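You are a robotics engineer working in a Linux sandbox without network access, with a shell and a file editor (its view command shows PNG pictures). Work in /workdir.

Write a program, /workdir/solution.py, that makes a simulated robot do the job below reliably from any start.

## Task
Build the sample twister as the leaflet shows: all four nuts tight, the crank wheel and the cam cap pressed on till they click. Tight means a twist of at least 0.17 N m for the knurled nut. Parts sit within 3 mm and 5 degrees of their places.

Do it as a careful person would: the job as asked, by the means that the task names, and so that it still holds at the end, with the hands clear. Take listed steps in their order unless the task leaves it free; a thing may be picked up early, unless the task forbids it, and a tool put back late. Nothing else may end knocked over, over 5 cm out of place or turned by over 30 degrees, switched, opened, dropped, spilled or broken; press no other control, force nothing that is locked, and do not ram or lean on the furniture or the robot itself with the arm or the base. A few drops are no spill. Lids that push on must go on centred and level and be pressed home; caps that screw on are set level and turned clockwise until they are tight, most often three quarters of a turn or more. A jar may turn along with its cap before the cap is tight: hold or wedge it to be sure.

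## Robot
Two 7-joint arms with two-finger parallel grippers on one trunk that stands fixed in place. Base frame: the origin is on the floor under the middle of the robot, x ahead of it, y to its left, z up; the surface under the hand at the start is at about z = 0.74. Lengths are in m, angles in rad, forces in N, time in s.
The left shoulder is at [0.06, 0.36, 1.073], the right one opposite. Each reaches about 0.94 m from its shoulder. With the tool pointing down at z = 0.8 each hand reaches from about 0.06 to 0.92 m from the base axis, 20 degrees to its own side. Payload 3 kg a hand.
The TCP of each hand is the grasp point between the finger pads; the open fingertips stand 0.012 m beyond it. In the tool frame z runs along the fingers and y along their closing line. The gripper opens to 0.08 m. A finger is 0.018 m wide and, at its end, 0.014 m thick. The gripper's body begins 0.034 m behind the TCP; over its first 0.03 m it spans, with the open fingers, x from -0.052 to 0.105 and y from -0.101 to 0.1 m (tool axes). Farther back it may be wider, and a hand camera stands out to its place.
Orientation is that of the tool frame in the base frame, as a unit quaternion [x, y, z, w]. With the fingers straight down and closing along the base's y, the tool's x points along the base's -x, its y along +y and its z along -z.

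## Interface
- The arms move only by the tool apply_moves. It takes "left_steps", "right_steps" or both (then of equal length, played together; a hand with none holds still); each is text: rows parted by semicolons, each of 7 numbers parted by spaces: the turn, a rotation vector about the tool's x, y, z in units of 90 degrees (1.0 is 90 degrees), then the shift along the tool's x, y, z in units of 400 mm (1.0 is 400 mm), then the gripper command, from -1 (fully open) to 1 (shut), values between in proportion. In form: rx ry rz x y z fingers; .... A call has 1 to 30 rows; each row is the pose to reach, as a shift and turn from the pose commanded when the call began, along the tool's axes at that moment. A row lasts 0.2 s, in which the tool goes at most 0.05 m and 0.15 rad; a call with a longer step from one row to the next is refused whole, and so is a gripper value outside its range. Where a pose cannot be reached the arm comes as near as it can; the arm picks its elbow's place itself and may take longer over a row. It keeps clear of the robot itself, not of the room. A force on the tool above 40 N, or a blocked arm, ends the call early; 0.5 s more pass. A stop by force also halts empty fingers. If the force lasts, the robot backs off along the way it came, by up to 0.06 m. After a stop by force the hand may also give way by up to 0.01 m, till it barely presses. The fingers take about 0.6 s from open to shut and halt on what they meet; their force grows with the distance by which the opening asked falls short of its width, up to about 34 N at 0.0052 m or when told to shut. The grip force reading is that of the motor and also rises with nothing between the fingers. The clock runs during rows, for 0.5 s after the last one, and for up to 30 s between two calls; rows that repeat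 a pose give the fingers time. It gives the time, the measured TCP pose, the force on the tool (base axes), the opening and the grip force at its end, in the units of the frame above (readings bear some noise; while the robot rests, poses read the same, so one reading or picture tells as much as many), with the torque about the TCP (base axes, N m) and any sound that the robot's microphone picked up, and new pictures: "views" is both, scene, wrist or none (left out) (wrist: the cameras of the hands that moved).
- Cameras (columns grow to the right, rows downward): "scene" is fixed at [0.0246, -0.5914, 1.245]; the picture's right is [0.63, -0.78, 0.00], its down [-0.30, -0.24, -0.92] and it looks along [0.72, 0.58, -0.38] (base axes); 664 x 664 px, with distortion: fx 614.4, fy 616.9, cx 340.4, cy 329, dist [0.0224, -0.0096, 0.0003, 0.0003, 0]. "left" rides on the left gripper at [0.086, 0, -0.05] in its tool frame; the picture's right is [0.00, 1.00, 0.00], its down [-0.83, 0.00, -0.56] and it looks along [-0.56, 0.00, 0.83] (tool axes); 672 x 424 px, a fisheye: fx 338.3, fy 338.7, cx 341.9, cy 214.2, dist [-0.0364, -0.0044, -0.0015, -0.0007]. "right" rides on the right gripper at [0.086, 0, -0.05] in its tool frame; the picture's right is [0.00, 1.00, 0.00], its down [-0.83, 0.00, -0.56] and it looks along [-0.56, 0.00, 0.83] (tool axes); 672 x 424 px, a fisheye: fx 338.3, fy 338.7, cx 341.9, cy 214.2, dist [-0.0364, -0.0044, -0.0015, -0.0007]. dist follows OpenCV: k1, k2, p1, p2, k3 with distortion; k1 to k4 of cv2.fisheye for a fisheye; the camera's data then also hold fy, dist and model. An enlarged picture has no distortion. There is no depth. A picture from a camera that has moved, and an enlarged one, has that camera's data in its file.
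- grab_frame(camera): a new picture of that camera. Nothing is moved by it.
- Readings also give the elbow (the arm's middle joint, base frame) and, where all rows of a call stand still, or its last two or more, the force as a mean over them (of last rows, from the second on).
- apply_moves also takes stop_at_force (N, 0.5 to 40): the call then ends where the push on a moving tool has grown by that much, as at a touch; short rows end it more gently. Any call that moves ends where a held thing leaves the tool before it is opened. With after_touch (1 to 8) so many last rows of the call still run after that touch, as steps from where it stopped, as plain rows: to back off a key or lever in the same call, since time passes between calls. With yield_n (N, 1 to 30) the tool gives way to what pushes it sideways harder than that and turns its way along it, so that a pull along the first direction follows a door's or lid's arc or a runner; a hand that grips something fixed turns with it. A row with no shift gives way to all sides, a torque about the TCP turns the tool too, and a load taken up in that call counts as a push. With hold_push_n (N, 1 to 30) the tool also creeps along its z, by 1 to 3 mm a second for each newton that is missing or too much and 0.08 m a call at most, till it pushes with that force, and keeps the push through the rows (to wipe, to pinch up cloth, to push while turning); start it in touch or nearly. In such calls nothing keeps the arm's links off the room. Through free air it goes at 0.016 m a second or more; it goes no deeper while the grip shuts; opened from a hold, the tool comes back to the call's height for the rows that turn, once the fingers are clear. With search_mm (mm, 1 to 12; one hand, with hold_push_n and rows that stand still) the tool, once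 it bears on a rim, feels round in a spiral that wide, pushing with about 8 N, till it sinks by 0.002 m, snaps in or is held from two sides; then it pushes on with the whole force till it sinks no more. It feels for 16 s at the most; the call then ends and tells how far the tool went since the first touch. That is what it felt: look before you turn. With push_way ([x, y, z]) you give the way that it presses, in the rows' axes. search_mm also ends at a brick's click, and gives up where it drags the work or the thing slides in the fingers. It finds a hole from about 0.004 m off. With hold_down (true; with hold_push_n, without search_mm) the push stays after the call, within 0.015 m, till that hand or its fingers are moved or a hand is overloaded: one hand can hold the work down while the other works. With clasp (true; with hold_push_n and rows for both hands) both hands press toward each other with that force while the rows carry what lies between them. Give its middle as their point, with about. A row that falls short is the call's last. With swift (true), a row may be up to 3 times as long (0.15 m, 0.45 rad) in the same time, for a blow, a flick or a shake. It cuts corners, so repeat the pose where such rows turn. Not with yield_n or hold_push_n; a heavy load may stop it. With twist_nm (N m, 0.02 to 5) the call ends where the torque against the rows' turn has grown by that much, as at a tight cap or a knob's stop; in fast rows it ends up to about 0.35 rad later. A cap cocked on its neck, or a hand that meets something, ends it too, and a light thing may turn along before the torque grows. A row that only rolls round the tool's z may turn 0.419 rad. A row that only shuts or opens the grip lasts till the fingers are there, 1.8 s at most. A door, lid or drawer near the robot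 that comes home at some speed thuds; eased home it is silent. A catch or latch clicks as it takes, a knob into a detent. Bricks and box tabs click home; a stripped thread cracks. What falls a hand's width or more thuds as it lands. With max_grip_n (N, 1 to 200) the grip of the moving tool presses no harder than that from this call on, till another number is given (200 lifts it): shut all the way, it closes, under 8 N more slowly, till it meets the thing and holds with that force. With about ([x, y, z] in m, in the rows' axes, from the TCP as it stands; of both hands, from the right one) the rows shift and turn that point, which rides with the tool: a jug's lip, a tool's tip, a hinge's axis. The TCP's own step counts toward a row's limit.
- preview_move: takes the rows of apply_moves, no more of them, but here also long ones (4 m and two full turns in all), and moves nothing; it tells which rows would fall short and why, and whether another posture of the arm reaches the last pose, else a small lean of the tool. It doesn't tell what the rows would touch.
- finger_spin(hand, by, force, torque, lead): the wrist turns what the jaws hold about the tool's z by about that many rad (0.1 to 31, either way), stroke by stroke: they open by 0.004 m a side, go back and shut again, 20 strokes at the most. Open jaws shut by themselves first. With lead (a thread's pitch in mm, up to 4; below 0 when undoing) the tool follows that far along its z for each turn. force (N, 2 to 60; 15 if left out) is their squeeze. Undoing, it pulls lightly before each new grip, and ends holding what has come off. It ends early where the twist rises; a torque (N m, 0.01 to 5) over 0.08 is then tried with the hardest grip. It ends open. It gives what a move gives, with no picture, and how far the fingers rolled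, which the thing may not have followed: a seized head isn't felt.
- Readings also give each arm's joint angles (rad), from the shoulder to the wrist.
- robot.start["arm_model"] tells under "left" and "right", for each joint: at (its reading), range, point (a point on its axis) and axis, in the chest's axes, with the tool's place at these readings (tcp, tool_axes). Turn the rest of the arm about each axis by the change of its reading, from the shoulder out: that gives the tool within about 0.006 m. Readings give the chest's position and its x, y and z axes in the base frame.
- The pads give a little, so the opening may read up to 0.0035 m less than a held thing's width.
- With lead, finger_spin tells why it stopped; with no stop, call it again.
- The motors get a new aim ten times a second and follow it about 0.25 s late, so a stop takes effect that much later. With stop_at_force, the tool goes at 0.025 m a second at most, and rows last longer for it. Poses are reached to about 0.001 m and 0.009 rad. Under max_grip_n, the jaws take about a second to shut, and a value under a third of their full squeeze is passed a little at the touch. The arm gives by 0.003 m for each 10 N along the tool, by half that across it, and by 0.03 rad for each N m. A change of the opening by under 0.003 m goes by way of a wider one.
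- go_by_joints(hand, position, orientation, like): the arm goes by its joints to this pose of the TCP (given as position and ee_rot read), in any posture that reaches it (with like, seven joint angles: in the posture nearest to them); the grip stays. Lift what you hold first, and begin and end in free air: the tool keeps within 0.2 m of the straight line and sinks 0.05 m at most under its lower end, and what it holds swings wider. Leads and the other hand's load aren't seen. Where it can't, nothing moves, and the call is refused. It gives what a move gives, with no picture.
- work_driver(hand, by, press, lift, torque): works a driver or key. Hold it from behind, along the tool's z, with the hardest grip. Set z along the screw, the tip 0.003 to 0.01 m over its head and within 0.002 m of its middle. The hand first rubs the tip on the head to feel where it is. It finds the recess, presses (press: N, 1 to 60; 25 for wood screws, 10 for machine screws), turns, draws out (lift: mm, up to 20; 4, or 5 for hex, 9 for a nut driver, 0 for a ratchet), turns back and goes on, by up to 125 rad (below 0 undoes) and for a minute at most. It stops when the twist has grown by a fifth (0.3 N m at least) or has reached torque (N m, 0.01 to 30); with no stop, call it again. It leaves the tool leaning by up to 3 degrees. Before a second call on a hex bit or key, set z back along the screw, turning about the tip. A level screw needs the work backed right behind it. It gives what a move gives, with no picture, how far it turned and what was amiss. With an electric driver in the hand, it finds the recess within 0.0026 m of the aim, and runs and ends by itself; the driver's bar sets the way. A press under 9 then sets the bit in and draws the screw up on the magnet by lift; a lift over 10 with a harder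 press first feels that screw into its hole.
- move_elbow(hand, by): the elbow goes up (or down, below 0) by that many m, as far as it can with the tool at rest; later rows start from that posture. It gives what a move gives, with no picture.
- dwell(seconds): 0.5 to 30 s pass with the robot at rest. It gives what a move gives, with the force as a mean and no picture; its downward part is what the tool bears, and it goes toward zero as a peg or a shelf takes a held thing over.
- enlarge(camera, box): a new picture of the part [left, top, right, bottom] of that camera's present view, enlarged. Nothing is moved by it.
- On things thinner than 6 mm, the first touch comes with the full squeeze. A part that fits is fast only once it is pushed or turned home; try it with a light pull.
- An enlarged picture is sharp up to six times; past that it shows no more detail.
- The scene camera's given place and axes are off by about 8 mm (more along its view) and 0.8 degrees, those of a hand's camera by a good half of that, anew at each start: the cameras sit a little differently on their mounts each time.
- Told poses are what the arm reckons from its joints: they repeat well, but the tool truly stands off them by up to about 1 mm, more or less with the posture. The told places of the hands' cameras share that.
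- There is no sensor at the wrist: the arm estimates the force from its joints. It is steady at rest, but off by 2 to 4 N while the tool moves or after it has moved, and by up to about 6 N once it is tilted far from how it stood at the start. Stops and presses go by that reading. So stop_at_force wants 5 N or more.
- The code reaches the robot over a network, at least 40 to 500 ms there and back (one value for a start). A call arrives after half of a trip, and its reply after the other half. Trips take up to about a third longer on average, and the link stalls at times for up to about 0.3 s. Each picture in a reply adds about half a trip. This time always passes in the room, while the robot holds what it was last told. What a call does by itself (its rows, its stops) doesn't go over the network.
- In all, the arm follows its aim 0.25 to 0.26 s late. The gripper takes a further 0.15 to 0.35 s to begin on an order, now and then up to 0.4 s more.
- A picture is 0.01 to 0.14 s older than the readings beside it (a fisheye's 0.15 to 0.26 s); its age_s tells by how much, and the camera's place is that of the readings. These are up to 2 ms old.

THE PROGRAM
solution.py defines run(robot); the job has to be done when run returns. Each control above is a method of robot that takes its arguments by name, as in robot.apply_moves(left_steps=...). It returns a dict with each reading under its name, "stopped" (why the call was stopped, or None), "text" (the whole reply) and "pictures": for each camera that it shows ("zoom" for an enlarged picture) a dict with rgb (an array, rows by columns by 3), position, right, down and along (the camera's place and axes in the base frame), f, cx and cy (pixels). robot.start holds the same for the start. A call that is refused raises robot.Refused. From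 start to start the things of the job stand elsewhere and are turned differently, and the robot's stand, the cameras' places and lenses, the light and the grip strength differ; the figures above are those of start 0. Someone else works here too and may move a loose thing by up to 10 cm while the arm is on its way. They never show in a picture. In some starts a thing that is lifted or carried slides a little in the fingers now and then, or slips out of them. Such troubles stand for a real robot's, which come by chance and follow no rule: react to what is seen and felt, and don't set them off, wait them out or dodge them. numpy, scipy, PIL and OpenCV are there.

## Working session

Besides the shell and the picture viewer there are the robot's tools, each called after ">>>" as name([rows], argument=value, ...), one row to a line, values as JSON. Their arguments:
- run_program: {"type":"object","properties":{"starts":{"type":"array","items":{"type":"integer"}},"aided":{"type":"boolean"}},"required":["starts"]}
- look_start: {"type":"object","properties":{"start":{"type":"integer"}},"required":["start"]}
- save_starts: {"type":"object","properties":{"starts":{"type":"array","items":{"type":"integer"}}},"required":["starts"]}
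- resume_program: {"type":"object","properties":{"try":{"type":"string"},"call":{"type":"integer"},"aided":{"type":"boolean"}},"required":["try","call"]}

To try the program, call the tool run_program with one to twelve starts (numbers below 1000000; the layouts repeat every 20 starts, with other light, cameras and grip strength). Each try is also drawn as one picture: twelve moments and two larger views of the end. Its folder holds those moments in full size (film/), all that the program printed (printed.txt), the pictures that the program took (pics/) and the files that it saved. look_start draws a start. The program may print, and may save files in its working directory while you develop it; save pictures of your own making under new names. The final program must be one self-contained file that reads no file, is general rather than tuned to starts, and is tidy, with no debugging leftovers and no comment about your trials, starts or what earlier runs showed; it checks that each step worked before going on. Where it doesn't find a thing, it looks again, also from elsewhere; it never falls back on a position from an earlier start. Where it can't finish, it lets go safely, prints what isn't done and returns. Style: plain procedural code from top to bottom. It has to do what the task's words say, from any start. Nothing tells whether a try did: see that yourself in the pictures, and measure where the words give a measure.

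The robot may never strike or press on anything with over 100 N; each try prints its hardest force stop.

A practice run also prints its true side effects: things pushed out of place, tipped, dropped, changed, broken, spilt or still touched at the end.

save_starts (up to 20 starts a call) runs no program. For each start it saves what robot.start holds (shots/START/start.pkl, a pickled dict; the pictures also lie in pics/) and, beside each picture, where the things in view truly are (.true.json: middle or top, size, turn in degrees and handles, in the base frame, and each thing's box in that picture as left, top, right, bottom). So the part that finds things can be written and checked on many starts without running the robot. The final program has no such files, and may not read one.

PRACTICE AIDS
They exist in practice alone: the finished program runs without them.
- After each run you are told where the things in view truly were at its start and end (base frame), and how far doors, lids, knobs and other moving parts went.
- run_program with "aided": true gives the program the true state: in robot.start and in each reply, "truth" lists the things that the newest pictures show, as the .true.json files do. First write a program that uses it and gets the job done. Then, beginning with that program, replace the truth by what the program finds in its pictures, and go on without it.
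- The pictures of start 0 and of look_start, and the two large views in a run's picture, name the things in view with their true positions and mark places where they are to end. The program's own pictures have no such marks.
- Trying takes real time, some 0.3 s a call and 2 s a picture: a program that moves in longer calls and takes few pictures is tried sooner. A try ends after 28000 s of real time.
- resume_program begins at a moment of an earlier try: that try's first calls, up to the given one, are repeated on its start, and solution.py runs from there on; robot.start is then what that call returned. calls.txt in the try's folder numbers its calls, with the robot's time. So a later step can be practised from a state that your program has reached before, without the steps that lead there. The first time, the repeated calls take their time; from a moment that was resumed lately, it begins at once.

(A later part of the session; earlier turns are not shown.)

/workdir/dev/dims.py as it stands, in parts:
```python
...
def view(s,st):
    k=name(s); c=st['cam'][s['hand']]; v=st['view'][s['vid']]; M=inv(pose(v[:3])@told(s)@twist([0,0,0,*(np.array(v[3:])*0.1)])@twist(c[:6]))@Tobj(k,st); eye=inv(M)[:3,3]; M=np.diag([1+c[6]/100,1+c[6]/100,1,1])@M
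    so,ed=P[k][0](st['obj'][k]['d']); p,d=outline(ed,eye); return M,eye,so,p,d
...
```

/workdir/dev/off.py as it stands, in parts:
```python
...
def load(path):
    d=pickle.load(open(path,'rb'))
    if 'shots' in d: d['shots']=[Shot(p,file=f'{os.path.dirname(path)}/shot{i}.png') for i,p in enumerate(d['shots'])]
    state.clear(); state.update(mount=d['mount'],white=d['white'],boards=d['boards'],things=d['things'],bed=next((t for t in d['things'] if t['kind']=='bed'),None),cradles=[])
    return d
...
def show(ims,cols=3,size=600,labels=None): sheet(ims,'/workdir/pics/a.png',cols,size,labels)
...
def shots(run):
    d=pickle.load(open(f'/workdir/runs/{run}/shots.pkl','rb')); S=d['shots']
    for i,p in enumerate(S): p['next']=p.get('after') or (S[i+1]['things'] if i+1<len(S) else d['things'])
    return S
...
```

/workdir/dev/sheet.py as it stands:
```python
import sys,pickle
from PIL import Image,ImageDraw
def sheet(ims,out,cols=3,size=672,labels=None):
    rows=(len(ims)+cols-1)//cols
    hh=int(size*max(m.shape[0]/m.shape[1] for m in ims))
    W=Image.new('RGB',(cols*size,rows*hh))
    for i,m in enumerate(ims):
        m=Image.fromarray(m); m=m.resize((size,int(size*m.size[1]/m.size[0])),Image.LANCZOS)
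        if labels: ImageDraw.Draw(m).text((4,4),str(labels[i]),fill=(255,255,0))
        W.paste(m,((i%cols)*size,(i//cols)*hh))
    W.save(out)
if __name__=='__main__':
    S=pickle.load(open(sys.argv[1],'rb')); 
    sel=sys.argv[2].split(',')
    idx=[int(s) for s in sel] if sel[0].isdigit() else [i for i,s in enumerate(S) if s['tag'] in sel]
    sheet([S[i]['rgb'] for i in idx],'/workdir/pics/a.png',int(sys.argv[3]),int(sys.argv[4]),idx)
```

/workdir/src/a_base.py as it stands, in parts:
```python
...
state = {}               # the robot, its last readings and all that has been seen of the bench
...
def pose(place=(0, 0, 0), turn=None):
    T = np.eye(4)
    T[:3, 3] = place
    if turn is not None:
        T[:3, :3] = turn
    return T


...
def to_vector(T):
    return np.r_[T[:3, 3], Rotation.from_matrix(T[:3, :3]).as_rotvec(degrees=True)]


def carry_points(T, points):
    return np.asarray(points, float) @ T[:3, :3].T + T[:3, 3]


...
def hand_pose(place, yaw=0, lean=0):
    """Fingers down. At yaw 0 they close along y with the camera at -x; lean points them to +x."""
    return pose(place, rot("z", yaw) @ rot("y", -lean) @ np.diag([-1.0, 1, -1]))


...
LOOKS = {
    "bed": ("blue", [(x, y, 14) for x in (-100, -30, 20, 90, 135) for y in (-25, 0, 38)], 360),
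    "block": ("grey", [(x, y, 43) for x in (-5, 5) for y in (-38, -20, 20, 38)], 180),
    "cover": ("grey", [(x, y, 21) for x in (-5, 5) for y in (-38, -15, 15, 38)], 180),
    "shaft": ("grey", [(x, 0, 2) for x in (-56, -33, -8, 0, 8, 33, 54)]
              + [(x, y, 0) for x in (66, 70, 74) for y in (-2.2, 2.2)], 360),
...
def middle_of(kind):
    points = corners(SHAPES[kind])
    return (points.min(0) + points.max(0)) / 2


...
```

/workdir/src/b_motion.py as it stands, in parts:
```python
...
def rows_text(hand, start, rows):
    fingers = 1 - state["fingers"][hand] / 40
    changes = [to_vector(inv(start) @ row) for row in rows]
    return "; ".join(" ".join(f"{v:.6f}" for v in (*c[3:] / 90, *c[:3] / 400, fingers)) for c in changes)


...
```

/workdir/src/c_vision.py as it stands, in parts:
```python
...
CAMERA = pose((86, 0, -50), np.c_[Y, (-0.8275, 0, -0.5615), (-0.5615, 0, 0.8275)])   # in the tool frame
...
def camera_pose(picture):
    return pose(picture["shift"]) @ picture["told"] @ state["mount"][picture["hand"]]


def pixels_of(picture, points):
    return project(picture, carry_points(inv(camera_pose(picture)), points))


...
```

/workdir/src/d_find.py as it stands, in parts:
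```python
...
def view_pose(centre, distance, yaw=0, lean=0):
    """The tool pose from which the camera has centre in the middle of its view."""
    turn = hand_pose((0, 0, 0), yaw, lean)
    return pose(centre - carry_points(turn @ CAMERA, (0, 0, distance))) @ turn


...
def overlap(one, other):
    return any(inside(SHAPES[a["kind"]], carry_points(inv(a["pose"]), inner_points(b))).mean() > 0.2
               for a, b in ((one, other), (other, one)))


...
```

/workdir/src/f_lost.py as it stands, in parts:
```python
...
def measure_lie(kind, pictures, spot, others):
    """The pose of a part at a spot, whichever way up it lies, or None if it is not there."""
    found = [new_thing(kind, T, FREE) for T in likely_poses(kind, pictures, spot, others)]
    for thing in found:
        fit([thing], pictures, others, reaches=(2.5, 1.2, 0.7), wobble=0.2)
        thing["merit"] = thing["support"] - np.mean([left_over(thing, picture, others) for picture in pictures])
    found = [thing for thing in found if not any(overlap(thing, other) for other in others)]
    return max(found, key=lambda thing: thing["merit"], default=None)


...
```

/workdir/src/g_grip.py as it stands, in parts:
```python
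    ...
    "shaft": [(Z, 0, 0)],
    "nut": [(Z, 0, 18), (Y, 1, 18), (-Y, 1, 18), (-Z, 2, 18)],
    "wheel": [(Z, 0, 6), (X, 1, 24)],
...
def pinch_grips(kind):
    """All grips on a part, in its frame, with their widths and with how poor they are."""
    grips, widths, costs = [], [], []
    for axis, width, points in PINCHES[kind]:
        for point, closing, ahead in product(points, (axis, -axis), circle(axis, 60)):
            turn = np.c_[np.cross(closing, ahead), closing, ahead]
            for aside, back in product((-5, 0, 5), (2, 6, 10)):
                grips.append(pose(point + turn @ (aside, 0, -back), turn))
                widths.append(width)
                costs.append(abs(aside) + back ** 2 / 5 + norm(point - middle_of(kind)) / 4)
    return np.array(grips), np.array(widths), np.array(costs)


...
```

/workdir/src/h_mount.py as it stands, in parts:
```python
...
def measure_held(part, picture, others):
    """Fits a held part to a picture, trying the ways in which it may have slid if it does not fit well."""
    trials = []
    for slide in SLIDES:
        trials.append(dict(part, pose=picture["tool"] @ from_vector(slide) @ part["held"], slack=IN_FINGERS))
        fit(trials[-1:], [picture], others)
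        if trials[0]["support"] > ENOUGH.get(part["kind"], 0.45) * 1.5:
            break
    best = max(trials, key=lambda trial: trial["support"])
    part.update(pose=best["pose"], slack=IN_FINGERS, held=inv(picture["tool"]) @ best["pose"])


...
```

```bash
cd /workdir; for f in build.sh hooks.py common.py lab.py off.py t6.py lg.sh ev.sh v.py t5.py t4.py; do echo "=== $f"; cat dev/$f; done
```

```text
=== build.sh
#!/bin/bash
# build.sh [devfile]
cd /workdir; cat src/[a-y]_*.py > solution.py
if [ -n "$1" ]; then cat dev/hooks.py dev/common.py "$1" >> solution.py; else cat src/z_*.py >> solution.py; fi
python3 -m py_compile solution.py && wc -l solution.py
=== hooks.py


import pickle, time, traceback, sys, resource
np.set_printoptions(precision=2, suppress=True, linewidth=200)
SHOTS = []
LOG = open('log.txt', 'w')
def log(*a):
    print(f"[{state.get('calls', 0)} t={state['readings']['t']:.0f}]", *a, file=LOG, flush=True)
_take = take_picture
def take_picture(hand, centre=None, radius=None):
    for i in range(len(SHOTS)):
        if 'rgb' in SHOTS[i] and sys.getrefcount(SHOTS[i]) <= 2: del SHOTS[i]['rgb']; SHOTS[i]['cache'] = {}
    p = _take(hand, centre, radius); cv2.imwrite(f'shot{len(SHOTS)}.png', p['rgb'][..., ::-1], [cv2.IMWRITE_PNG_COMPRESSION, 1]); SHOTS.append(p); state['calls'] = state.get('calls', 0) + 1
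    p['things'] = [dict(t) for t in state['things']]; p['mount'] = state['mount'][hand].copy()
    log('picture', len(SHOTS) - 1, hand); return p
_command = command
def command(control, **arguments):
    r = _command(control, **arguments); state['calls'] = state.get('calls', 0) + 1
    h = arguments.get('hand') or ('left' if 'left_steps' in arguments else 'right')
    T = tool(h); R = state['readings']
    extra = {k: v for k, v in arguments.items() if 'steps' not in k and k != 'hand'}
    known = ('stopped', 'text', 't', 'pictures', 'truth', 'right_mean force')
    more = {k: v for k, v in r.items() if k not in known and not k.startswith(('left_', 'right_', 'chest', 'left joints', 'right joints', 'stops so', 'stopped in'))}
    log('   ', control if control != 'apply_moves' else '', h[0], T[:3, 3], f"yaw={hand_yaw(T):.1f} F={R[h+'_force']} M={R[h+'_ft_torque']} w={opening(h):.1f} gf={R[h+'_grip_force']}", extra or '', more or '', (r['stopped'] or '').replace('stopped in ','').replace('the force on the tool ','')[:70])
    return r
def truth():
    out = {}
    for cam in ('scene', 'left', 'right'):
        r = state['robot'].grab_frame(camera=cam)
        for t in r.get('truth') or []:
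            out[(t['name'], tuple(t['centre']))] = t
    return list(out.values())
def strip(p): return {k: ({} if k == 'cache' else v) for k, v in p.items() if k != 'rgb'}
def dump(name='shots.pkl', **more):
    pickle.dump(dict(shots=[strip(p) for p in SHOTS], mount=state['mount'], white=state['white'], boards=state['boards'], things=state['things'], **more), open(name, 'wb'))
def brief(t):
    T = t['pose']; return f"{t['kind']}({T[0,3]:.1f},{T[1,3]:.1f},{T[2,3]:.1f},{yaw_of(T):.1f}|{t.get('support',0):.2f})"
def save(name):
    keep = {k: v for k, v in state.items() if k not in ('robot', 'readings', 'overviews')}
    keep['readings'] = {k: v for k, v in state['readings'].items() if k not in ('pictures', 'truth')}
    pickle.dump(keep, open(f'state_{name}.pkl', 'wb')); print(name, state['calls'], end='; ')
def restore(robot, path):
    state.update(pickle.load(open('/workdir/runs/' + path, 'rb')), robot=robot)
    state.setdefault('readings', dict(robot.start))
_fit = fit
def fit(things, pictures, *a, **k):
    _fit(things, pictures, *a, **k)
    if len(pictures) == 1 and len(things) > 1: pictures[0]['after'] = [dict(t) for t in things] + [dict(t) for t in (a[0] if a else ())]

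class Spy:
    """logs every truth entry that is new"""
    def __init__(self, robot): self._r = robot; self.start = robot.start; self.Refused = robot.Refused; self.seen = set(); self.quiet = True; self.note(robot.start)
    def note(self, r):
        new = []
        for t in r.get('truth') or []:
            key = (t['name'], tuple(round(c * 1000) for c in t['centre']), t['yaw'], t['tilt'])
            if not any(k[0] == key[0] and norm(np.subtract(k[1], key[1])) < 2.5 and abs(wrap(k[2] - key[2])) < 3 and abs(k[3] - key[3]) < 2 for k in self.seen):
                self.seen.add(key); new.append(f"{t['name'].split()[-1]}{key[1]} y{t['yaw']:.0f} t{t['tilt']}")
        if new and 'readings' in state: log('TRUTH', '; '.join(new))
    def __getattr__(self, name):
        def call(**k):
            r = getattr(self._r, name)(**k)
            if r.get('pictures'): self.note(r)
            return r
        return call
=== common.py
def fitted(kind):
    return [t for t in state['things'] if t['kind'] == kind and t.get('fitted')][0]
def run(robot):
    t0 = time.time()
    try:
        main(Spy(robot))
        print('done', end=' ')
    except Exception:
        log(traceback.format_exc())
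        print(traceback.format_exc()[-200:])
    print(round(time.time() - t0), 's', resource.getrusage(resource.RUSAGE_SELF).ru_maxrss // 1024, 'MB')
    dump()
=== lab.py
def tighten(hand, part): return True
SEATING['nut'] = (8, 0, (0, 0, 22))
STEPS = [(h, k, b, (p[0], p[1], 88) if k == 'nut' else p) for h, k, b, p in STEPS]
_sight = sight
RNG = np.random.default_rng(int(time.time() * 1000) % 100000)
def sight(hand, part, base, seat):
    if not part.get('dropped') and RNG.random() < SHARE:
        part['dropped'] = True
        hover = base["pose"] @ pose(SEATING[part["kind"]][2]) @ seat @ inv(part["held"])
        way = route(hand, tool(hand), hover); share = RNG.uniform(0, 1.2)
        place = way[0][:3, 3] + min(share, 1) * (way[-2] - way[0])[:3, 3]
        travel(hand, hand_pose(place, hand_yaw(tool(hand)), RNG.uniform(-LEAN, LEAN)))
        log('DROP', part['kind'], place)
        set_fingers(hand, opening(hand) + 8); move(hand, tool(hand), rest=4); state['gripped'][hand] = 10
        raise Lost
    _sight(hand, part, base, seat)
_follow_ok = can_follow
def can_follow(hand, goals):
    state['calls'] += 1
    try: r = state["robot"].preview_move(**{hand + "_steps": rows_text(hand, tool(hand), goals)})
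    except state['robot'].Refused as e: log('preview refused', e); return False
    T = goals[-1]; ok = "every row is in reach" in r["text"]
    log('preview', hand, len(goals), T[:3, 3].round(), T[:3, 2], round(hand_yaw(T)), r['text'][:200].replace('\n', ' '))
    return ok
SHARE, LEAN = 0.7, 25
def main(robot):
    start_up(robot)
    prepare()
    for step in STEPS:
        try: build([step])
        except Stuck as e:
            log('STUCK', e); print('STUCK', e); 
            for h in HANDS: set_fingers(h, 60)
            break
=== off.py
import glob,pickle,sys,time
exec(compile(''.join(open(f).read() for f in sorted(glob.glob('/workdir/src/[a-y]_*.py'))),'lib','exec'))
sys.path.insert(0,'/workdir/dev')
from sheet import sheet
np.set_printoptions(precision=2, suppress=True, linewidth=200)
NAME={'twister bed':'bed','bearing block':'block','bearing cover':'cover','twister shaft':'shaft','tailstock slide':'slide','tailstock spring':'spring','brass jaw':'jaw','cam lever':'lever','knurled nut':'nut','red crank wheel':'wheel','black cam cap':'cap'}
import os
class Shot(dict):
    def __missing__(self,k):
        if k!='rgb': raise KeyError(k)
        self['rgb']=cv2.imread(self['file'])[...,::-1].copy(); return self['rgb']
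def log(*a): print(*a)
def brief(t):
    T = t['pose']; return f"{t['kind']}({T[0,3]:.1f},{T[1,3]:.1f},{T[2,3]:.1f},{yaw_of(T):.1f}|{t.get('support',0):.2f})"
def load(path):
    d=pickle.load(open(path,'rb'))
    if 'shots' in d: d['shots']=[Shot(p,file=f'{os.path.dirname(path)}/shot{i}.png') for i,p in enumerate(d['shots'])]
    state.clear(); state.update(mount=d['mount'],white=d['white'],boards=d['boards'],things=d['things'],bed=next((t for t in d['things'] if t['kind']=='bed'),None),cradles=[])
    return d
def true_thing(t):
    k=NAME[t['name']]; c=np.array(t['centre'])*1000; yaw=t['yaw']+{'shaft':-90,'spring':90,'wheel':90}.get(k,0)
    z=740 if k=='bed' else 749+AXIS_HEIGHT.get(k,0)
    off={'shaft':(7,0,0),'wheel':(-21.75,0,0),'lever':(0,25.7,0)}.get(k,(0,0,0))
    return new_thing(k,pose((c[0],c[1],z),rot('z',yaw))@pose(off))
def draw(p,things,others=()):
    im=p['rgb'].copy()
    for t in things:
        P,_=visible_edges(t,p,list(things)+list(others),1.5)
        if len(P)<5: continue
        m=match_edges(t,p,list(things)+list(others),1.2)
        hit=((abs(m['found'])<max(0.55,1.2/m['scale']))&(m['strength']>0)).any(1)
        for u,g in zip(pixels_of(p,carry_points(t['pose'],P)),hit): cv2.circle(im,tuple(int(v*16) for v in u),20,(0,255,0) if g else (255,0,0),-1,cv2.LINE_AA,4)
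    return im
def show(ims,cols=3,size=600,labels=None): sheet(ims,'/workdir/pics/a.png',cols,size,labels)
def load004():
    import json
    S=pickle.load(open('/workdir/runs/004_start0/shots.pkl','rb')); st=json.load(open('/workdir/dev/dims.json'))
    d=load('/workdir/runs/007_start0/cal.pkl'); last=None; vid=-1
    for h in HANDS: state['mount'][h]=from_vector(np.array(st['cam'][h][:6]))
    for p in S:
        p['first']= last is None or np.abs(last-p['tcp']).max()>1e-3
        vid+=p['first']; last=p['tcp']; T=p['tcp'].copy(); T[:3,3]*=1000; v=st['view'][str(vid)]
        p.update(told=pose(v[:3])@pose(np.array(p['position'])*1000,Rotation.from_matrix(np.c_[p['right'],p['down'],p['along']]).as_matrix())@from_vector(np.r_[0,0,0,np.array(v[3:])*0.1]),tool=T,opening=80,shift=np.zeros(3),cache={})
    TH={k:new_thing(k,pose(np.array(o['p'][:3])+(0,0,AXIS_HEIGHT.get(k,0)),rot('z',o['p'][3]))) for k,o in st['obj'].items()}
    return S,TH
def refit(kind,build,d,groups,fixed=(),reaches=(1.5,1,0.7,0.5,0.5),wobble=0.3):
    """groups: list of (thing, pictures, others); fits the dict d of dimensions with the poses"""
    keys=[k for k in d if k not in fixed]
    for reach in reaches:
        SHAPES[kind]=build(d); rows=[];F=[];Wt=[]
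        pics=[(gi,p) for gi,g in enumerate(groups) for p in g[1]]; n=len(keys)+6*len(groups)+3*len(pics)
        for j,(gi,p) in enumerate(pics):
            th,_,oth=groups[gi]; m=match_edges(th,p,oth,reach)
            if not m: continue
            eye=carry_points(inv(th['pose']),camera_pose(p)[:3,3]); sp=1.5 if reach<2 else 2.5
            P,_=outline(SHAPES[kind],eye,sp); V,_=visible_edges(th,p,oth,sp)
            idx=np.array([np.argmin(abs(P-v).sum(1)) for v in V]); R=np.zeros((len(V),n))
            for i,k in enumerate(keys):
                for e in (1e-4,-1e-4):
                    P2,_=outline(build({**d,k:d[k]+e}),eye,sp)
                    if len(P2)==len(P): R[:,i]=((P2-P)[idx]*m['by_thing'][:,:3]).sum(1)/e; break
            R[:,len(keys)+6*gi:][:,:6]=m['by_thing']; R[:,len(keys)+6*len(groups)+3*j:][:,:3]=m['by_shift']
            rows.append(R);F.append(m['found']);Wt.append(m['strength'])
        J=np.vstack(rows);F=np.vstack(F);Wt=np.vstack(Wt)
        K=np.concatenate([np.ones(len(keys))]+[1/(g[0]['slack']*0.3+1e-4)**2 for g in groups]+[np.full(3*len(pics),1/wobble**2)])
        mv=np.r_[np.zeros(len(keys)+6*len(groups)),np.concatenate([p['shift'] for _,p in pics])]; c=np.zeros(n)
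        for sh in (1,.7,.5,.4,.3,.3):
            near=1/(1+((F-(J@c)[:,None])/(sh*max(reach,0.7)))**2)**2; w=4*near*near*Wt/((near*Wt).sum(1,keepdims=True)+1e-9)
            c=np.linalg.solve((J.T*w.sum(1))@J+np.diag(K),J.T@(w*F).sum(1)-K*mv)
        for i,k in enumerate(keys): d[k]+=c[i]
        for gi,g in enumerate(groups): g[0]['pose']=g[0]['pose']@from_vector(c[len(keys)+6*gi:][:6])
        for j,(_,p) in enumerate(pics): p['shift']=p['shift']+c[len(keys)+6*len(groups)+3*j:][:3]
    SHAPES[kind]=build(d)
    print(kind,{k:round(float(v),2) for k,v in d.items()},[round(edge_support([m for m in [match_edges(groups[gi][0],p,groups[gi][2],1.2)] if m]),2) for gi,p in pics])
def shots(run):
    d=pickle.load(open(f'/workdir/runs/{run}/shots.pkl','rb')); S=d['shots']
    for i,p in enumerate(S): p['next']=p.get('after') or (S[i+1]['things'] if i+1<len(S) else d['things'])
    return S
def near(p,kind,place):
    return dict(min([t for t in p['next'] if t['kind']==kind],key=lambda t:norm(t['pose'][:3,3]-place)))
=== t6.py
exec(open('/workdir/dev/off.py').read())
def coil_gap(kind,scale): return 0
def helix(d,n=12):
    t=np.linspace(-7*np.pi-d['e'],7*np.pi+d['e'],7*n+1)
    P=np.c_[d['p']*t/2/np.pi,-d['R']*np.sin(t),d['R']*np.cos(t)]
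    return [p for a,b in zip(P,P[1:]) for p in piece('tube',a,b,d['r'])]
D=dict(p=4.54,R=8.3,r=1.4,e=0.0)
SHAPES['spring']=helix(D)
if __name__=='__main__':
    ims=[]
    for run in ('018_start8','019_start12'):
        d=load(f'runs/{run}/shots.pkl'); S=d['shots']
        sp=[t for t in S[12]['things'] if t['kind']=='spring'][0]
        idx=[i for i,p in enumerate(S[:20]) if 0]+[i for i,p in enumerate(S) if i>12 and p['hand']=='left' and norm(p['tool'][:2,3]-sp['pose'][:2,3])<10][:1]
        for i in idx:
            p=S[i]; best=max([ (fit([t],[p],reaches=(1.5,1,.7)),t)[1] for t in [new_thing('spring',sp['pose']@pose((x,0,0),rot('x',r)),CLOSE_UP) for x in (-2,0,2) for r in (0,90,180,270)]],key=lambda t:t['support'])
            print(run,i,to_vector(inv(sp['pose'])@best['pose']),best['support'])
            c=pixels_of(p,best['pose'][:3,3]); r=int(26*p['f']/norm(camera_pose(p)[:3,3]-best['pose'][:3,3]))
            for im in (p['rgb'],draw(p,[best])): ims.append(cv2.getRectSubPix(np.ascontiguousarray(im),(2*r,2*r),tuple(float(v) for v in c)))
    show(ims,4,450)
=== lg.sh
#!/bin/bash
# lg.sh RUN : the log without plain moves
grep -v "^\[[0-9]* t=[0-9]*\]      [rl] .*gf=[-0-9.]* *\({'stop_at_force': [0-9]*}\)\? *$" /workdir/runs/$1/log.txt | sed -e "s/{'by': 31[^}]*}//; s/{'stop_at_force': \([0-9]*\)}/S\1/; s/(right hand)//; s/(left hand)//; s/changed by as much.*/chg/; s/ M=\[[^]]*\]//; s/  */ /g" | cut -c1-${2:-200}
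=== ev.sh
#!/bin/bash
# ev.sh RUN [from-call] [to-call]: the events of a run
/workdir/dev/lg.sh $1 ${W:-150} | grep "=====\|DROP\|LOST\|TRUTH.* t[1-9]\|inspect\| turn \|nudge\|STUCK\|limit\|left the\|refused\|Error\|heard\|left -\?[3-9]\.\|left [1-9][0-9]" | sed 's/np.float32//; s/array//; s/ (the readings.*//; s/; the commanded.*//' | awk -v a=${2:-0} -v b=${3:-99999} '{n=substr($1,2)+0; if(n>=a&&n<=b)print}'
=== v.py
exec(open('/workdir/dev/off.py').read())
# v.py run idx idx ... : draws the things as they stood after each picture's fit
d=load(f'runs/{sys.argv[1]}/shots.pkl'); S=d['shots']; ims=[]
raw='raw' in sys.argv
for i in [int(a) for a in sys.argv[2:] if a!='raw']:
    p=S[i]; i%=len(S); state['mount'][p['hand']]=p['mount'] if i>12 or len(S)<12 else d['mount'][p['hand']]
    ims.append(p['rgb'] if raw else draw(p,p.get('after') or (S[i+1]['things'] if i+1<len(S) else d['things'])))
show(ims,min(3,len(ims)),672)
=== t5.py
exec(open('/workdir/dev/off.py').read())
d=load('runs/018_start8/shots.pkl'); S=d['shots']
state['things']=[dict(t) for t in S[17]['things']]; state['bed']=[t for t in state['things'] if t['kind']=='bed'][0]; print(brief(state['bed']))
state['cradles']=[surface_points(t)[::4] for t in state['things'] if t['kind'] in AXIS_HEIGHT]
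def tool(h): return rest_pose(h)
def can_follow(h,g): return True
rng=np.random.default_rng(1)
for kind in sys.argv[1:] or GRIPS:
    h='right' if kind in PARTS['right'] else 'left'
    part=[t for t in state['things'] if t['kind']==kind][0]; home=part['pose']
    ups={'nut':[-Z,Y,(0,.72,.69)],'cap':[-Z,Y],'block':[-Z,X,Y],'cover':[-Z,X],'shaft':[(0.3,0,1)],'wheel':[X,(-.866,0,-.5)],'slide':[X,Y,-Y,(0,.4,-.9)],'spring':[X],'jaw':[Y,X],'lever':[(0,.3,1)]}[kind]
    for up in ups:
      for rep in range(2):
        R=Rotation.align_vectors([Z],[np.array(up,float)])[0].as_matrix()
        part['pose']=pose((815,-30 if h=='right' else 120,740),rot('z',rng.uniform(0,360)))@resting(pose(turn=R),kind)
        t0=time.time(); out=[]
        for i in range(5):
            if choose_grip(h,part,part['pose']): out.append('OK'); break
            try: hand,grip,th,T,rest=plan_turn(h,part,0)
            except Stuck: out.append('STUCK'); break
            P=part['pose']@grip; lean=lambda T: round(np.degrees(np.arccos(-T[2,2]))*np.sign(-T[2,0]))
            out.append(f"{hand[0]} w{th:.0f} {lean(P)}@{hand_yaw(P):.0f}->{lean(T)}@{hand_yaw(T):.0f} res{pose_error('block',T@inv(grip),rest)[1]:.0f} ({T[0,3]:.0f},{T[1,3]:.0f})"); part['pose']=rest
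        print(kind,up,' | '.join(out),f'{time.time()-t0:.1f}s')
    part['pose']=home
=== t4.py
exec(open('/workdir/dev/off.py').read())
for run in sys.argv[1:]:
    d=load(f'runs/{run}/shots.pkl'); S=d['shots']; state['bed']=[t for t in d['things'] if t['kind']=='bed'][0]
    for i,p in enumerate(S[:14]): print(i,p['hand'],p['tool'][:3,3].round(),end='; ')
    print()
    TH=S[12]['things']; state['bed']=[t for t in d['things'] if t['kind']=='bed'][0]
    for t in TH:
        if t['kind']=='bed': continue
        h='right' if t['kind'] in PARTS['right'] else 'left'
        pics=[p for p in S[2:12] if p['hand']==h][:3]; oth=[o for o in TH if o is not t]
        t0=time.time(); mid=carry_points(t['pose'],middle_of(t['kind']))
        sp=stray_spots(t['kind'],pics,mid+(30,20,0),oth); t1=time.time()
        f=measure_lie(t['kind'],pics,sp[0],oth) if sp else None
        print(t['kind'],[(s-mid).round() for s in sp], f and (np.round(pose_error(t['kind'],f['pose'],t['pose']),1),round(f['support'],2),round(f['merit'],2)),f'{t1-t0:.1f} {time.time()-t1:.1f}s')
```

```bash
cd /workdir && python3 dev/t6.py && ls runs | tail -30
```

```text
018_start8 50 [-0.17  0.12  0.23 90.    0.55  0.53] 0.7479674796747967
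019_start12 157 [ 0.47 -0.02  0.22 89.99 -1.58 -1.6 ] 0.7732793522267206
007_start6
007_start8
008_start0
008_start1
008_start6
009_start0
010_start0
011_start0
012_start0
013_start0
014_start0
015_start0
016_start0
017_start0
018_start1
018_start10
018_start11
018_start12
018_start2
018_start3
018_start4
018_start5
018_start6
018_start7
018_start8
018_start9
019_start10
019_start12
019_start2
019_start7
```

View /workdir/pics/a.png

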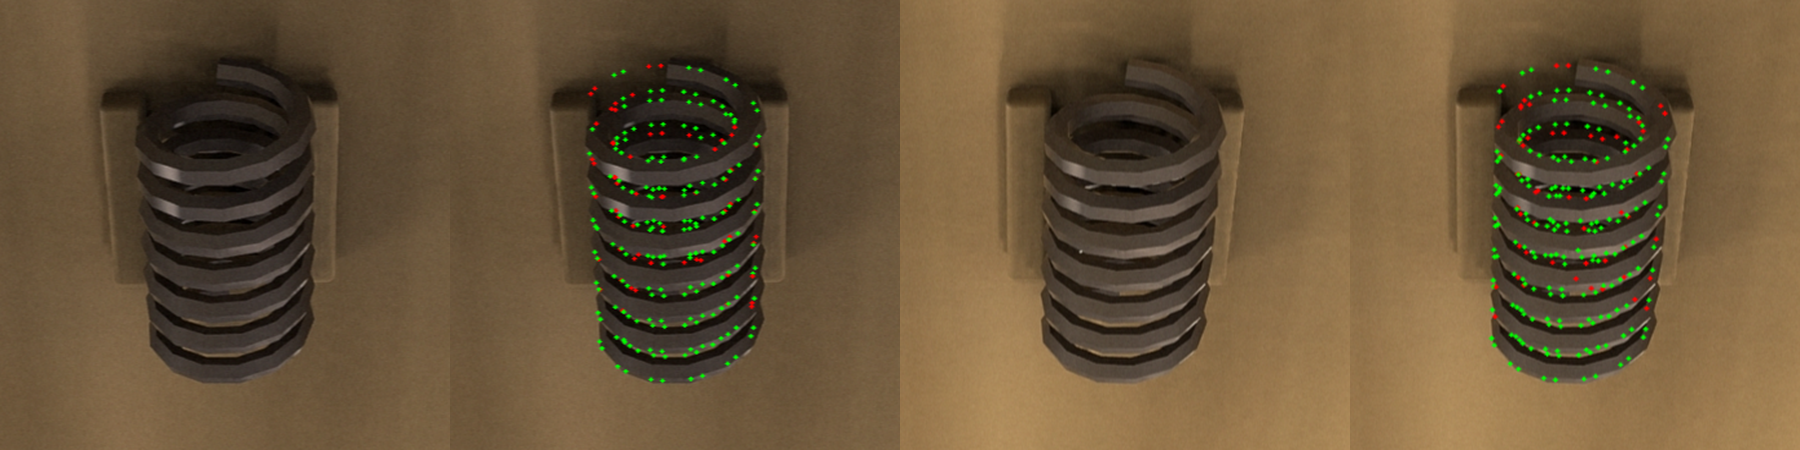

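```bash
cd /workdir && cat > dev/t7.py <<'E'
exec(open('/workdir/dev/off.py').read())
ims=[]
for run in ('018_start8',):
    d=load(f'runs/{run}/shots.pkl'); S=d['shots']
    sp=[t for t in S[12]['things'] if t['kind']=='spring'][0]
    for i,p in enumerate(S):
        if p['hand']!='left': continue
        for t in (p.get('after') or (S[i+1]['things'] if i+1<len(S) else d['things'])):
            if t['kind']=='spring':
                c=pixels_of(p,t['pose'][:3,3]); dist=norm(camera_pose(p)[:3,3]-t['pose'][:3,3]); r=int(26*p['f']/dist)
                if (c>r*0.7).all() and (c<672-r*0.7).all() and r>60 and len(ims)<8 and (i<13 or i>48):
                    print(i,r,dist); ims.append(cv2.getRectSubPix(np.ascontiguousarray(p['rgb']),(2*r,2*r),tuple(float(v) for v in c)))
show(ims,4,450)
E
python3 dev/t7.py
```

```text
51 69 113.15055567502914
52 77 180.88082137890254
55 62 202.90379773793092
```

View /workdir/pics/a.png

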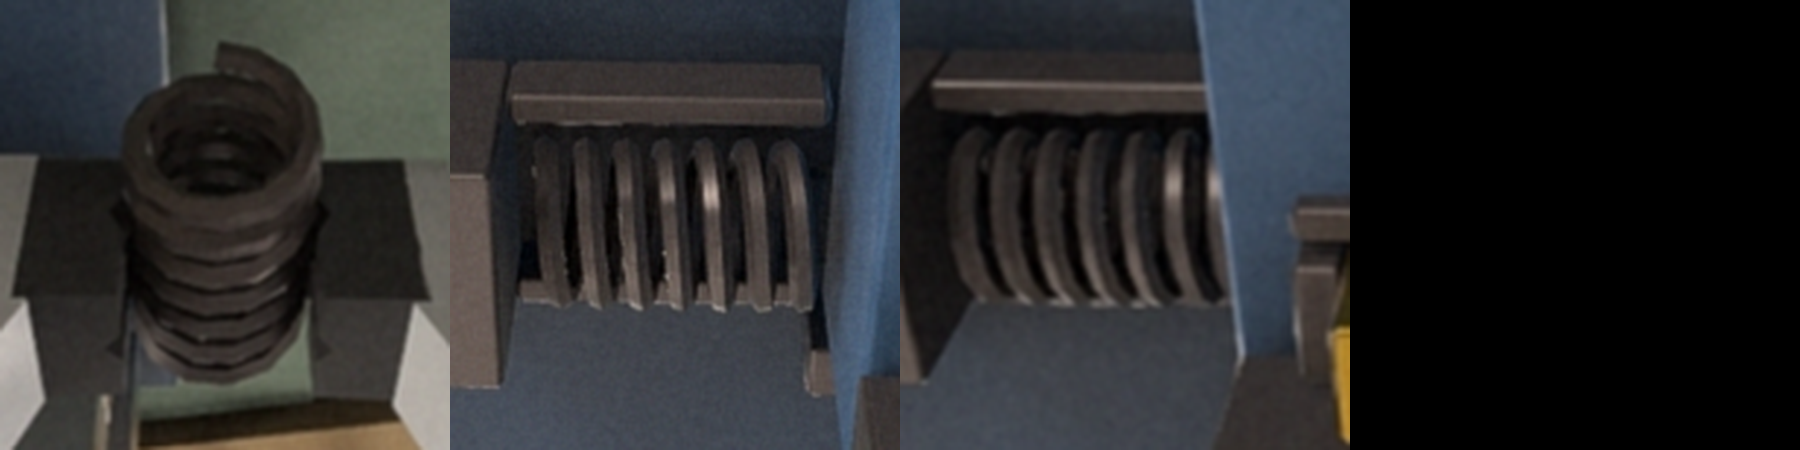

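```bash
cd /workdir && python3 - <<'E'
import re
def sub(f,a,b,n=1):
    s=open(f).read(); assert s.count(a)>=1,(f,a); open(f,'w').write(s.replace(a,b) if n==0 else s.replace(a,b,n))
# unwrap rotation vectors
sub('src/b_motion.py','''    fingers = 1 - state["fingers"][hand] / 40
    changes = [to_vector(inv(start) @ row) for row in rows]
    return "; ".join(" ".join(f"{v:.6f}" for v in (*c[3:] / 90, *c[:3] / 400, fingers)) for c in changes)
''','''    texts, turn = [], np.zeros(3)
    for row in rows:
        shift, short = np.split(to_vector(inv(start) @ row), 2)
        turn = min(short, short * (1 - 360 / (norm(short) + 1e-9)), key=lambda way: norm(way - turn))
        texts.append(" ".join(f"{v:.6f}" for v in (*turn / 90, *shift / 400, 1 - state["fingers"][hand] / 40)))
    return "; ".join(texts)
''')
sub('src/d_find.py','''    """The tool pose from which the camera has centre in the middle of its view."""
    turn = hand_pose((0, 0, 0), yaw, lean)
    return pose(centre - carry_points(turn @ CAMERA, (0, 0, distance))) @ turn
''','''    """The tool pose from which the camera has centre in the middle of its view, as far as the wall allows."""
    turn = hand_pose((0, 0, 0), yaw, lean)
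    return pose(np.minimum(centre - carry_points(turn @ CAMERA, (0, 0, distance)), (np.inf, 485, np.inf))) @ turn
''')
sub('src/f_lost.py','''    found = [thing for thing in found if not any(overlap(thing, other) for other in others)]
''','''    alike = [other for other in others if LOOKS[other["kind"]][0] == LOOKS[kind][0]]
    found = [thing for thing in found if not any(overlap(thing, other) for other in alike)]
''')
sub('src/g_grip.py','''            for aside, back in product((-5, 0, 5), (2, 6, 10)):
                grips.append(pose(point + turn @ (aside, 0, -back), turn))
                widths.append(width)
                costs.append(abs(aside) + back ** 2 / 5 + norm(point - middle_of(kind)) / 4)
''','''            for aside, back in product((-4, 0, 4), (2, 5, 8)):
                grips.append(pose(point + turn @ (aside, 0, -back), turn))
                widths.append(width)
                costs.append(abs(aside) + (back - 2) ** 2 + norm(point - middle_of(kind)) / 4)
''')
sub('src/g_grip.py','"nut": [(Z, 0, 18),','"nut": [(Z, 0, 24),')
sub('src/h_mount.py','''    best = max(trials, key=lambda trial: trial["support"])
''','''    best = max(trials, key=lambda trial: trial["support"] + 0.2 * (trial is trials[0]))
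''')
E
grep -n "sight spring\|sight" runs/019_start12/log.txt | tail -8 | cut -c1-200; grep -h "sight" runs/018_start8/log.txt runs/018_start9/log.txt | cut -c1-170 | head -40
```

```text
647:[527 t=864] sight nut(613.5,-26.1,851.7,11.3|0.80) bed(646.4,31.4,741.5,-93.6|0.69) slid [ 0.33  0.14 -0.7   0.02 -0.55 -0.  ] base [-0.21 -0.25  0.55  0.22  0.05 -0.05]
743:[604 t=994] sight nut(667.7,-96.6,852.8,-108.7|0.89) bed(646.3,31.0,740.6,-93.5|0.67) slid [ 0.58  0.25 -0.8   0.   -0.4  -0.  ] base [ 0.39 -0.03 -0.88 -0.11 -0.18  0.09]
795:[643 t=1052] sight nut(609.4,-92.3,851.0,-18.3|0.76) bed(646.2,30.5,740.8,-93.8|0.70) slid [-0.31 -0.17 -0.7  -0.02 -0.42  0.  ] base [ 0.45 -0.08  0.21  0.06 -0.08 -0.31]
819:[660 t=1076] sight wheel(637.5,-88.8,881.5,-93.4|0.81) bed(647.1,30.2,740.4,-93.5|0.71) slid [-0.25  0.01 -0.3   0.    0.25 -0.09] base [ 0.32  0.91 -0.42  0.    0.04  0.29]
845:[679 t=1107] sight slide(639.6,101.5,800.4,-93.7|0.86) bed(645.4,30.2,740.2,-93.8|0.85) slid [-0.51 -1.24  0.66 -0.25 -0.65  0.34] base [ 0.04 -1.71 -0.2   0.07 -0.07 -0.31]
920:[738 t=1207] sight spring(711.9,54.5,825.0,-104.5|0.45) bed(645.7,30.0,741.1,-93.4|0.86) slid [ -6.23  -0.22   4.05   0.   -10.48  -0.  ] base [ 0.19  0.32  0.91 -0.09 -0.09  0.45]
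924:[740 t=1210] sight spring(711.9,62.2,829.5,-94.3|0.48) bed(645.8,30.0,741.5,-93.3|0.84) slid [ 0.09 -0.16 -0.1  -0.01 -0.4   0.08] base [-0.04  0.16  0.42  0.17 -0.02  0.08]
940:[753 t=1232] sight spring(713.2,61.0,832.4,-94.1|0.28) bed(645.8,30.0,741.3,-93.4|0.80) slid [-0.56  0.08 -2.49  0.   -0.46  0.01] base [ 0.07 -0.   -0.18  0.08  0.04 -0.08]
[76 t=279] sight block(634.9,-20.3,865.0,-102.1|0.97) bed(647.8,39.5,740.4,-102.6|0.74) slid [-0.35  0.38 -0.38  0.43 -0.25 -0.05] base [-1.29  1.21 -0.36 -0.1  -0.05 -0.
[94 t=325] sight block(621.4,-81.3,863.8,-103.1|0.95) bed(647.7,39.1,740.8,-102.6|0.80) slid [0.36 0.31 0.01 0.18 0.09 0.22] base [ 0.45  0.02  0.38 -0.09 -0.25 -0.03]
[112 t=363] sight shaft(628.4,-50.3,846.7,-102.4|0.79) bed(647.6,38.7,740.4,-102.5|0.70) slid [-0.38  0.22 -0.36  0.01  0.36  0.04] base [ 0.44 -0.05 -0.33  0.06 -0.01  0
[129 t=423] sight cover(635.9,-18.8,862.1,-102.7|0.90) bed(647.6,39.6,740.3,-102.6|0.68) slid [-0.28  0.42  0.15  0.16  0.02  0.05] base [-0.88 -0.22 -0.1  -0.03  0.23 -0
[146 t=453] sight cover(621.0,-82.3,861.2,-102.8|0.93) bed(647.5,39.2,740.7,-102.6|0.79) slid [ 0.12  0.17  0.34  0.07 -0.22  0.12] base [ 0.42  0.02  0.41 -0.04 -0.22 -0
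[163 t=487] sight nut(664.7,-26.0,851.4,-102.4|0.90) bed(647.7,39.4,740.7,-102.6|0.79) slid [-0.19  0.32 -0.57  0.08 -0.19  0.  ] base [-0.28  0.11 -0.07 -0.06  0.11  0.0
[180 t=516] sight nut(605.2,-12.1,852.0,-102.2|0.80) bed(647.2,39.4,740.9,-102.6|0.69) slid [ 0.27  0.25  0.01  0.03 -0.16  0.  ] base [ 0.12 -0.42  0.25  0.24  0.09  0. 
[197 t=545] sight nut(648.2,-88.4,849.4,-102.4|0.91) bed(647.8,39.3,740.2,-102.6|0.64) slid [ 1.    0.42  0.67  0.13 -0.4  -0.  ] base [-0.    0.55 -0.71 -0.08 -0.06  0.0
[214 t=575] sight nut(591.2,-76.5,850.9,-102.4|0.75) bed(647.4,38.8,740.8,-102.8|0.77) slid [ 0.31  0.31 -0.31  0.07 -0.59  0.  ] base [ 0.5  -0.23  0.6   0.08 -0.14 -0.2
[231 t=609] sight wheel(620.0,-78.0,881.4,-102.7|0.83) bed(648.2,38.3,740.3,-102.6|0.56) slid [-0.28  0.05 -0.6   0.04 -0.24  0.05] base [ 0.35  0.86 -0.56 -0.    0.06  0
[250 t=648] sight slide(651.8,110.5,802.2,-103.0|0.88) bed(646.1,38.9,740.4,-102.8|0.88) slid [-0.33 -1.05  0.19 -0.25 -0.81  0.18] base [-0.1  -2.17  0.12  0.03 -0.06 -0
[267 t=678] sight spring(715.7,58.7,828.9,-103.1|0.36) bed(646.4,38.8,741.0,-102.4|0.77) slid [-0.47 -0.15 -0.42  0.   -0.45 -0.02] base [ 0.02  0.36  0.64 -0.01  0.04  0
[285 t=716] sight jaw(660.2,128.7,832.7,-102.7|0.93) slide(655.5,130.6,757.0,-102.9|0.78) slid [ 0.49 -0.04 -0.27 -0.17 -2.71  0.29] base [-0.51  0.77  0.71 -0.   -0.03 -
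[302 t=746] sight lever(637.5,134.9,840.1,-103.3|0.87) slide(655.3,130.4,756.9,-103.0|0.72) slid [-0.01 -0.37 -0.55 -0.02 -0.58  0.19] base [ 0.3  -0.08 -0.12  0.03 -0.02
[319 t=776] sight cap(637.9,133.7,838.1,-102.9|0.70) slide(655.0,130.5,757.1,-103.2|0.74) slid [-0.45 -0.36  1.38 -0.08 -0.36 -0.  ] base [-0.04 -0.32  0.23  0.   -0.06 -
[63 t=201] sight block(644.6,-10.3,863.8,-91.4|0.93) bed(645.3,49.5,740.5,-91.4|0.73) slid [ 0.92  0.04  0.31  0.39 -0.05  0.27] base [ 0.07 -0.23 -0.41 -0.14  0.06 -0.12
[81 t=232] sight block(643.3,-76.1,864.1,-91.0|0.93) bed(645.5,49.3,741.0,-91.4|0.71) slid [-0.04  0.18 -0.06  0.15 -0.01 -0.15] base [ 0.2   0.23  0.51  0.02 -0.18 -0.01
[99 t=266] sight shaft(643.5,-43.4,844.9,-91.1|0.86) bed(646.2,49.0,741.0,-91.5|0.82) slid [ 0.38  0.17 -0.32  0.01  0.26 -0.04] base [ 0.31  0.74 -0.03  0.2  -0.03 -0.12
[116 t=293] sight cover(644.5,-11.7,862.6,-91.2|0.94) bed(645.3,49.3,740.6,-91.4|0.74) slid [-0.15 -0.23  0.71 -0.11  0.24  0.01] base [-0.31 -0.95 -0.42 -0.25  0.13  0.1
[133 t=320] sight cover(642.1,-76.8,864.1,-91.2|0.94) bed(645.4,49.1,741.0,-91.4|0.79) slid [-0.13 -0.1  -0.86 -0.07  0.2   0.1 ] base [ 0.15  0.14  0.36  0.03 -0.18 -0.0
[150 t=350] sight nut(673.1,-12.0,851.8,-91.1|0.92) bed(645.5,49.5,740.9,-91.3|0.85) slid [ 0.38 -0.07 -0.84 -0.05  0.18 -0.  ] base [-0.38  0.13 -0.04 -0.01  0.19  0.13]
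[167 t=376] sight nut(613.9,-9.5,850.4,-90.9|0.78) bed(645.1,49.2,741.3,-91.4|0.75) slid [ 0.42 -0.02 -0.77  0.02 -0.01  0.  ] base [ 0.33 -0.41  0.33  0.27 -0.09 -0.13]
[184 t=405] sight nut(670.2,-77.5,852.1,-91.1|0.94) bed(645.3,49.1,741.3,-91.4|0.80) slid [ 1.21 -0.13 -0.29 -0.06 -0.21 -0.  ] base [ 0.06  0.22  0.03 -0.03 -0.03  0.03]
[201 t=435] sight nut(610.4,-76.5,852.2,-91.0|0.82) bed(645.3,48.7,741.4,-91.6|0.77) slid [ 1.29 -0.14 -1.36 -0.05 -0.34  0.  ] base [ 0.44 -0.04  0.06  0.07 -0.03 -0.18]
[218 t=464] sight wheel(642.6,-72.1,882.4,-91.9|0.84) bed(645.9,48.3,740.8,-91.3|0.75) slid [ 1.13  0.23  0.23 -0.12 -0.4   0.32] base [ 0.38  0.57 -0.57  0.    0.06  0.2
[237 t=503] sight slide(636.4,118.6,802.0,-91.9|0.86) bed(647.0,48.5,739.9,-91.5|0.85) slid [-0.88  0.42 -0.1   0.11 -0.94  0.43] base [-0.2   1.12 -0.93  0.02 -0.14 -0.1
[255 t=536] sight spring(713.8,83.5,830.5,-91.5|0.44) bed(646.8,48.6,741.2,-91.2|0.87) slid [ 1.11  0.16 -1.39  0.   -0.82  0.05] base [-0.1  -0.19  1.3  -0.19 -0.13  0.2
[273 t=575] sight jaw(642.5,141.3,833.8,-90.8|0.98) slide(637.0,141.6,757.1,-91.3|0.78) slid [ 0.56  0.09  0.02  0.13 -3.14 -0.21] base [-0.56 -0.03  0.09  0.06 -0.   -0.
[290 t=609] sight lever(619.3,140.2,836.6,-90.8|0.90) slide(637.3,141.1,757.3,-92.0|0.72) slid [ 0.37 -0.21 -0.15 -0.05 -0.44 -0.16] base [ 0.5   0.32  0.17 -0.01 -0.02 -
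[313 t=652] sight cap(620.0,142.0,839.2,-92.4|0.75) slide(636.7,141.4,756.9,-91.7|0.69) slid [-0.82  0.02  0.82  0.01 -1.19  0.  ] base [-0.24 -0.57 -0.36  0.02 -0.04  0.
```

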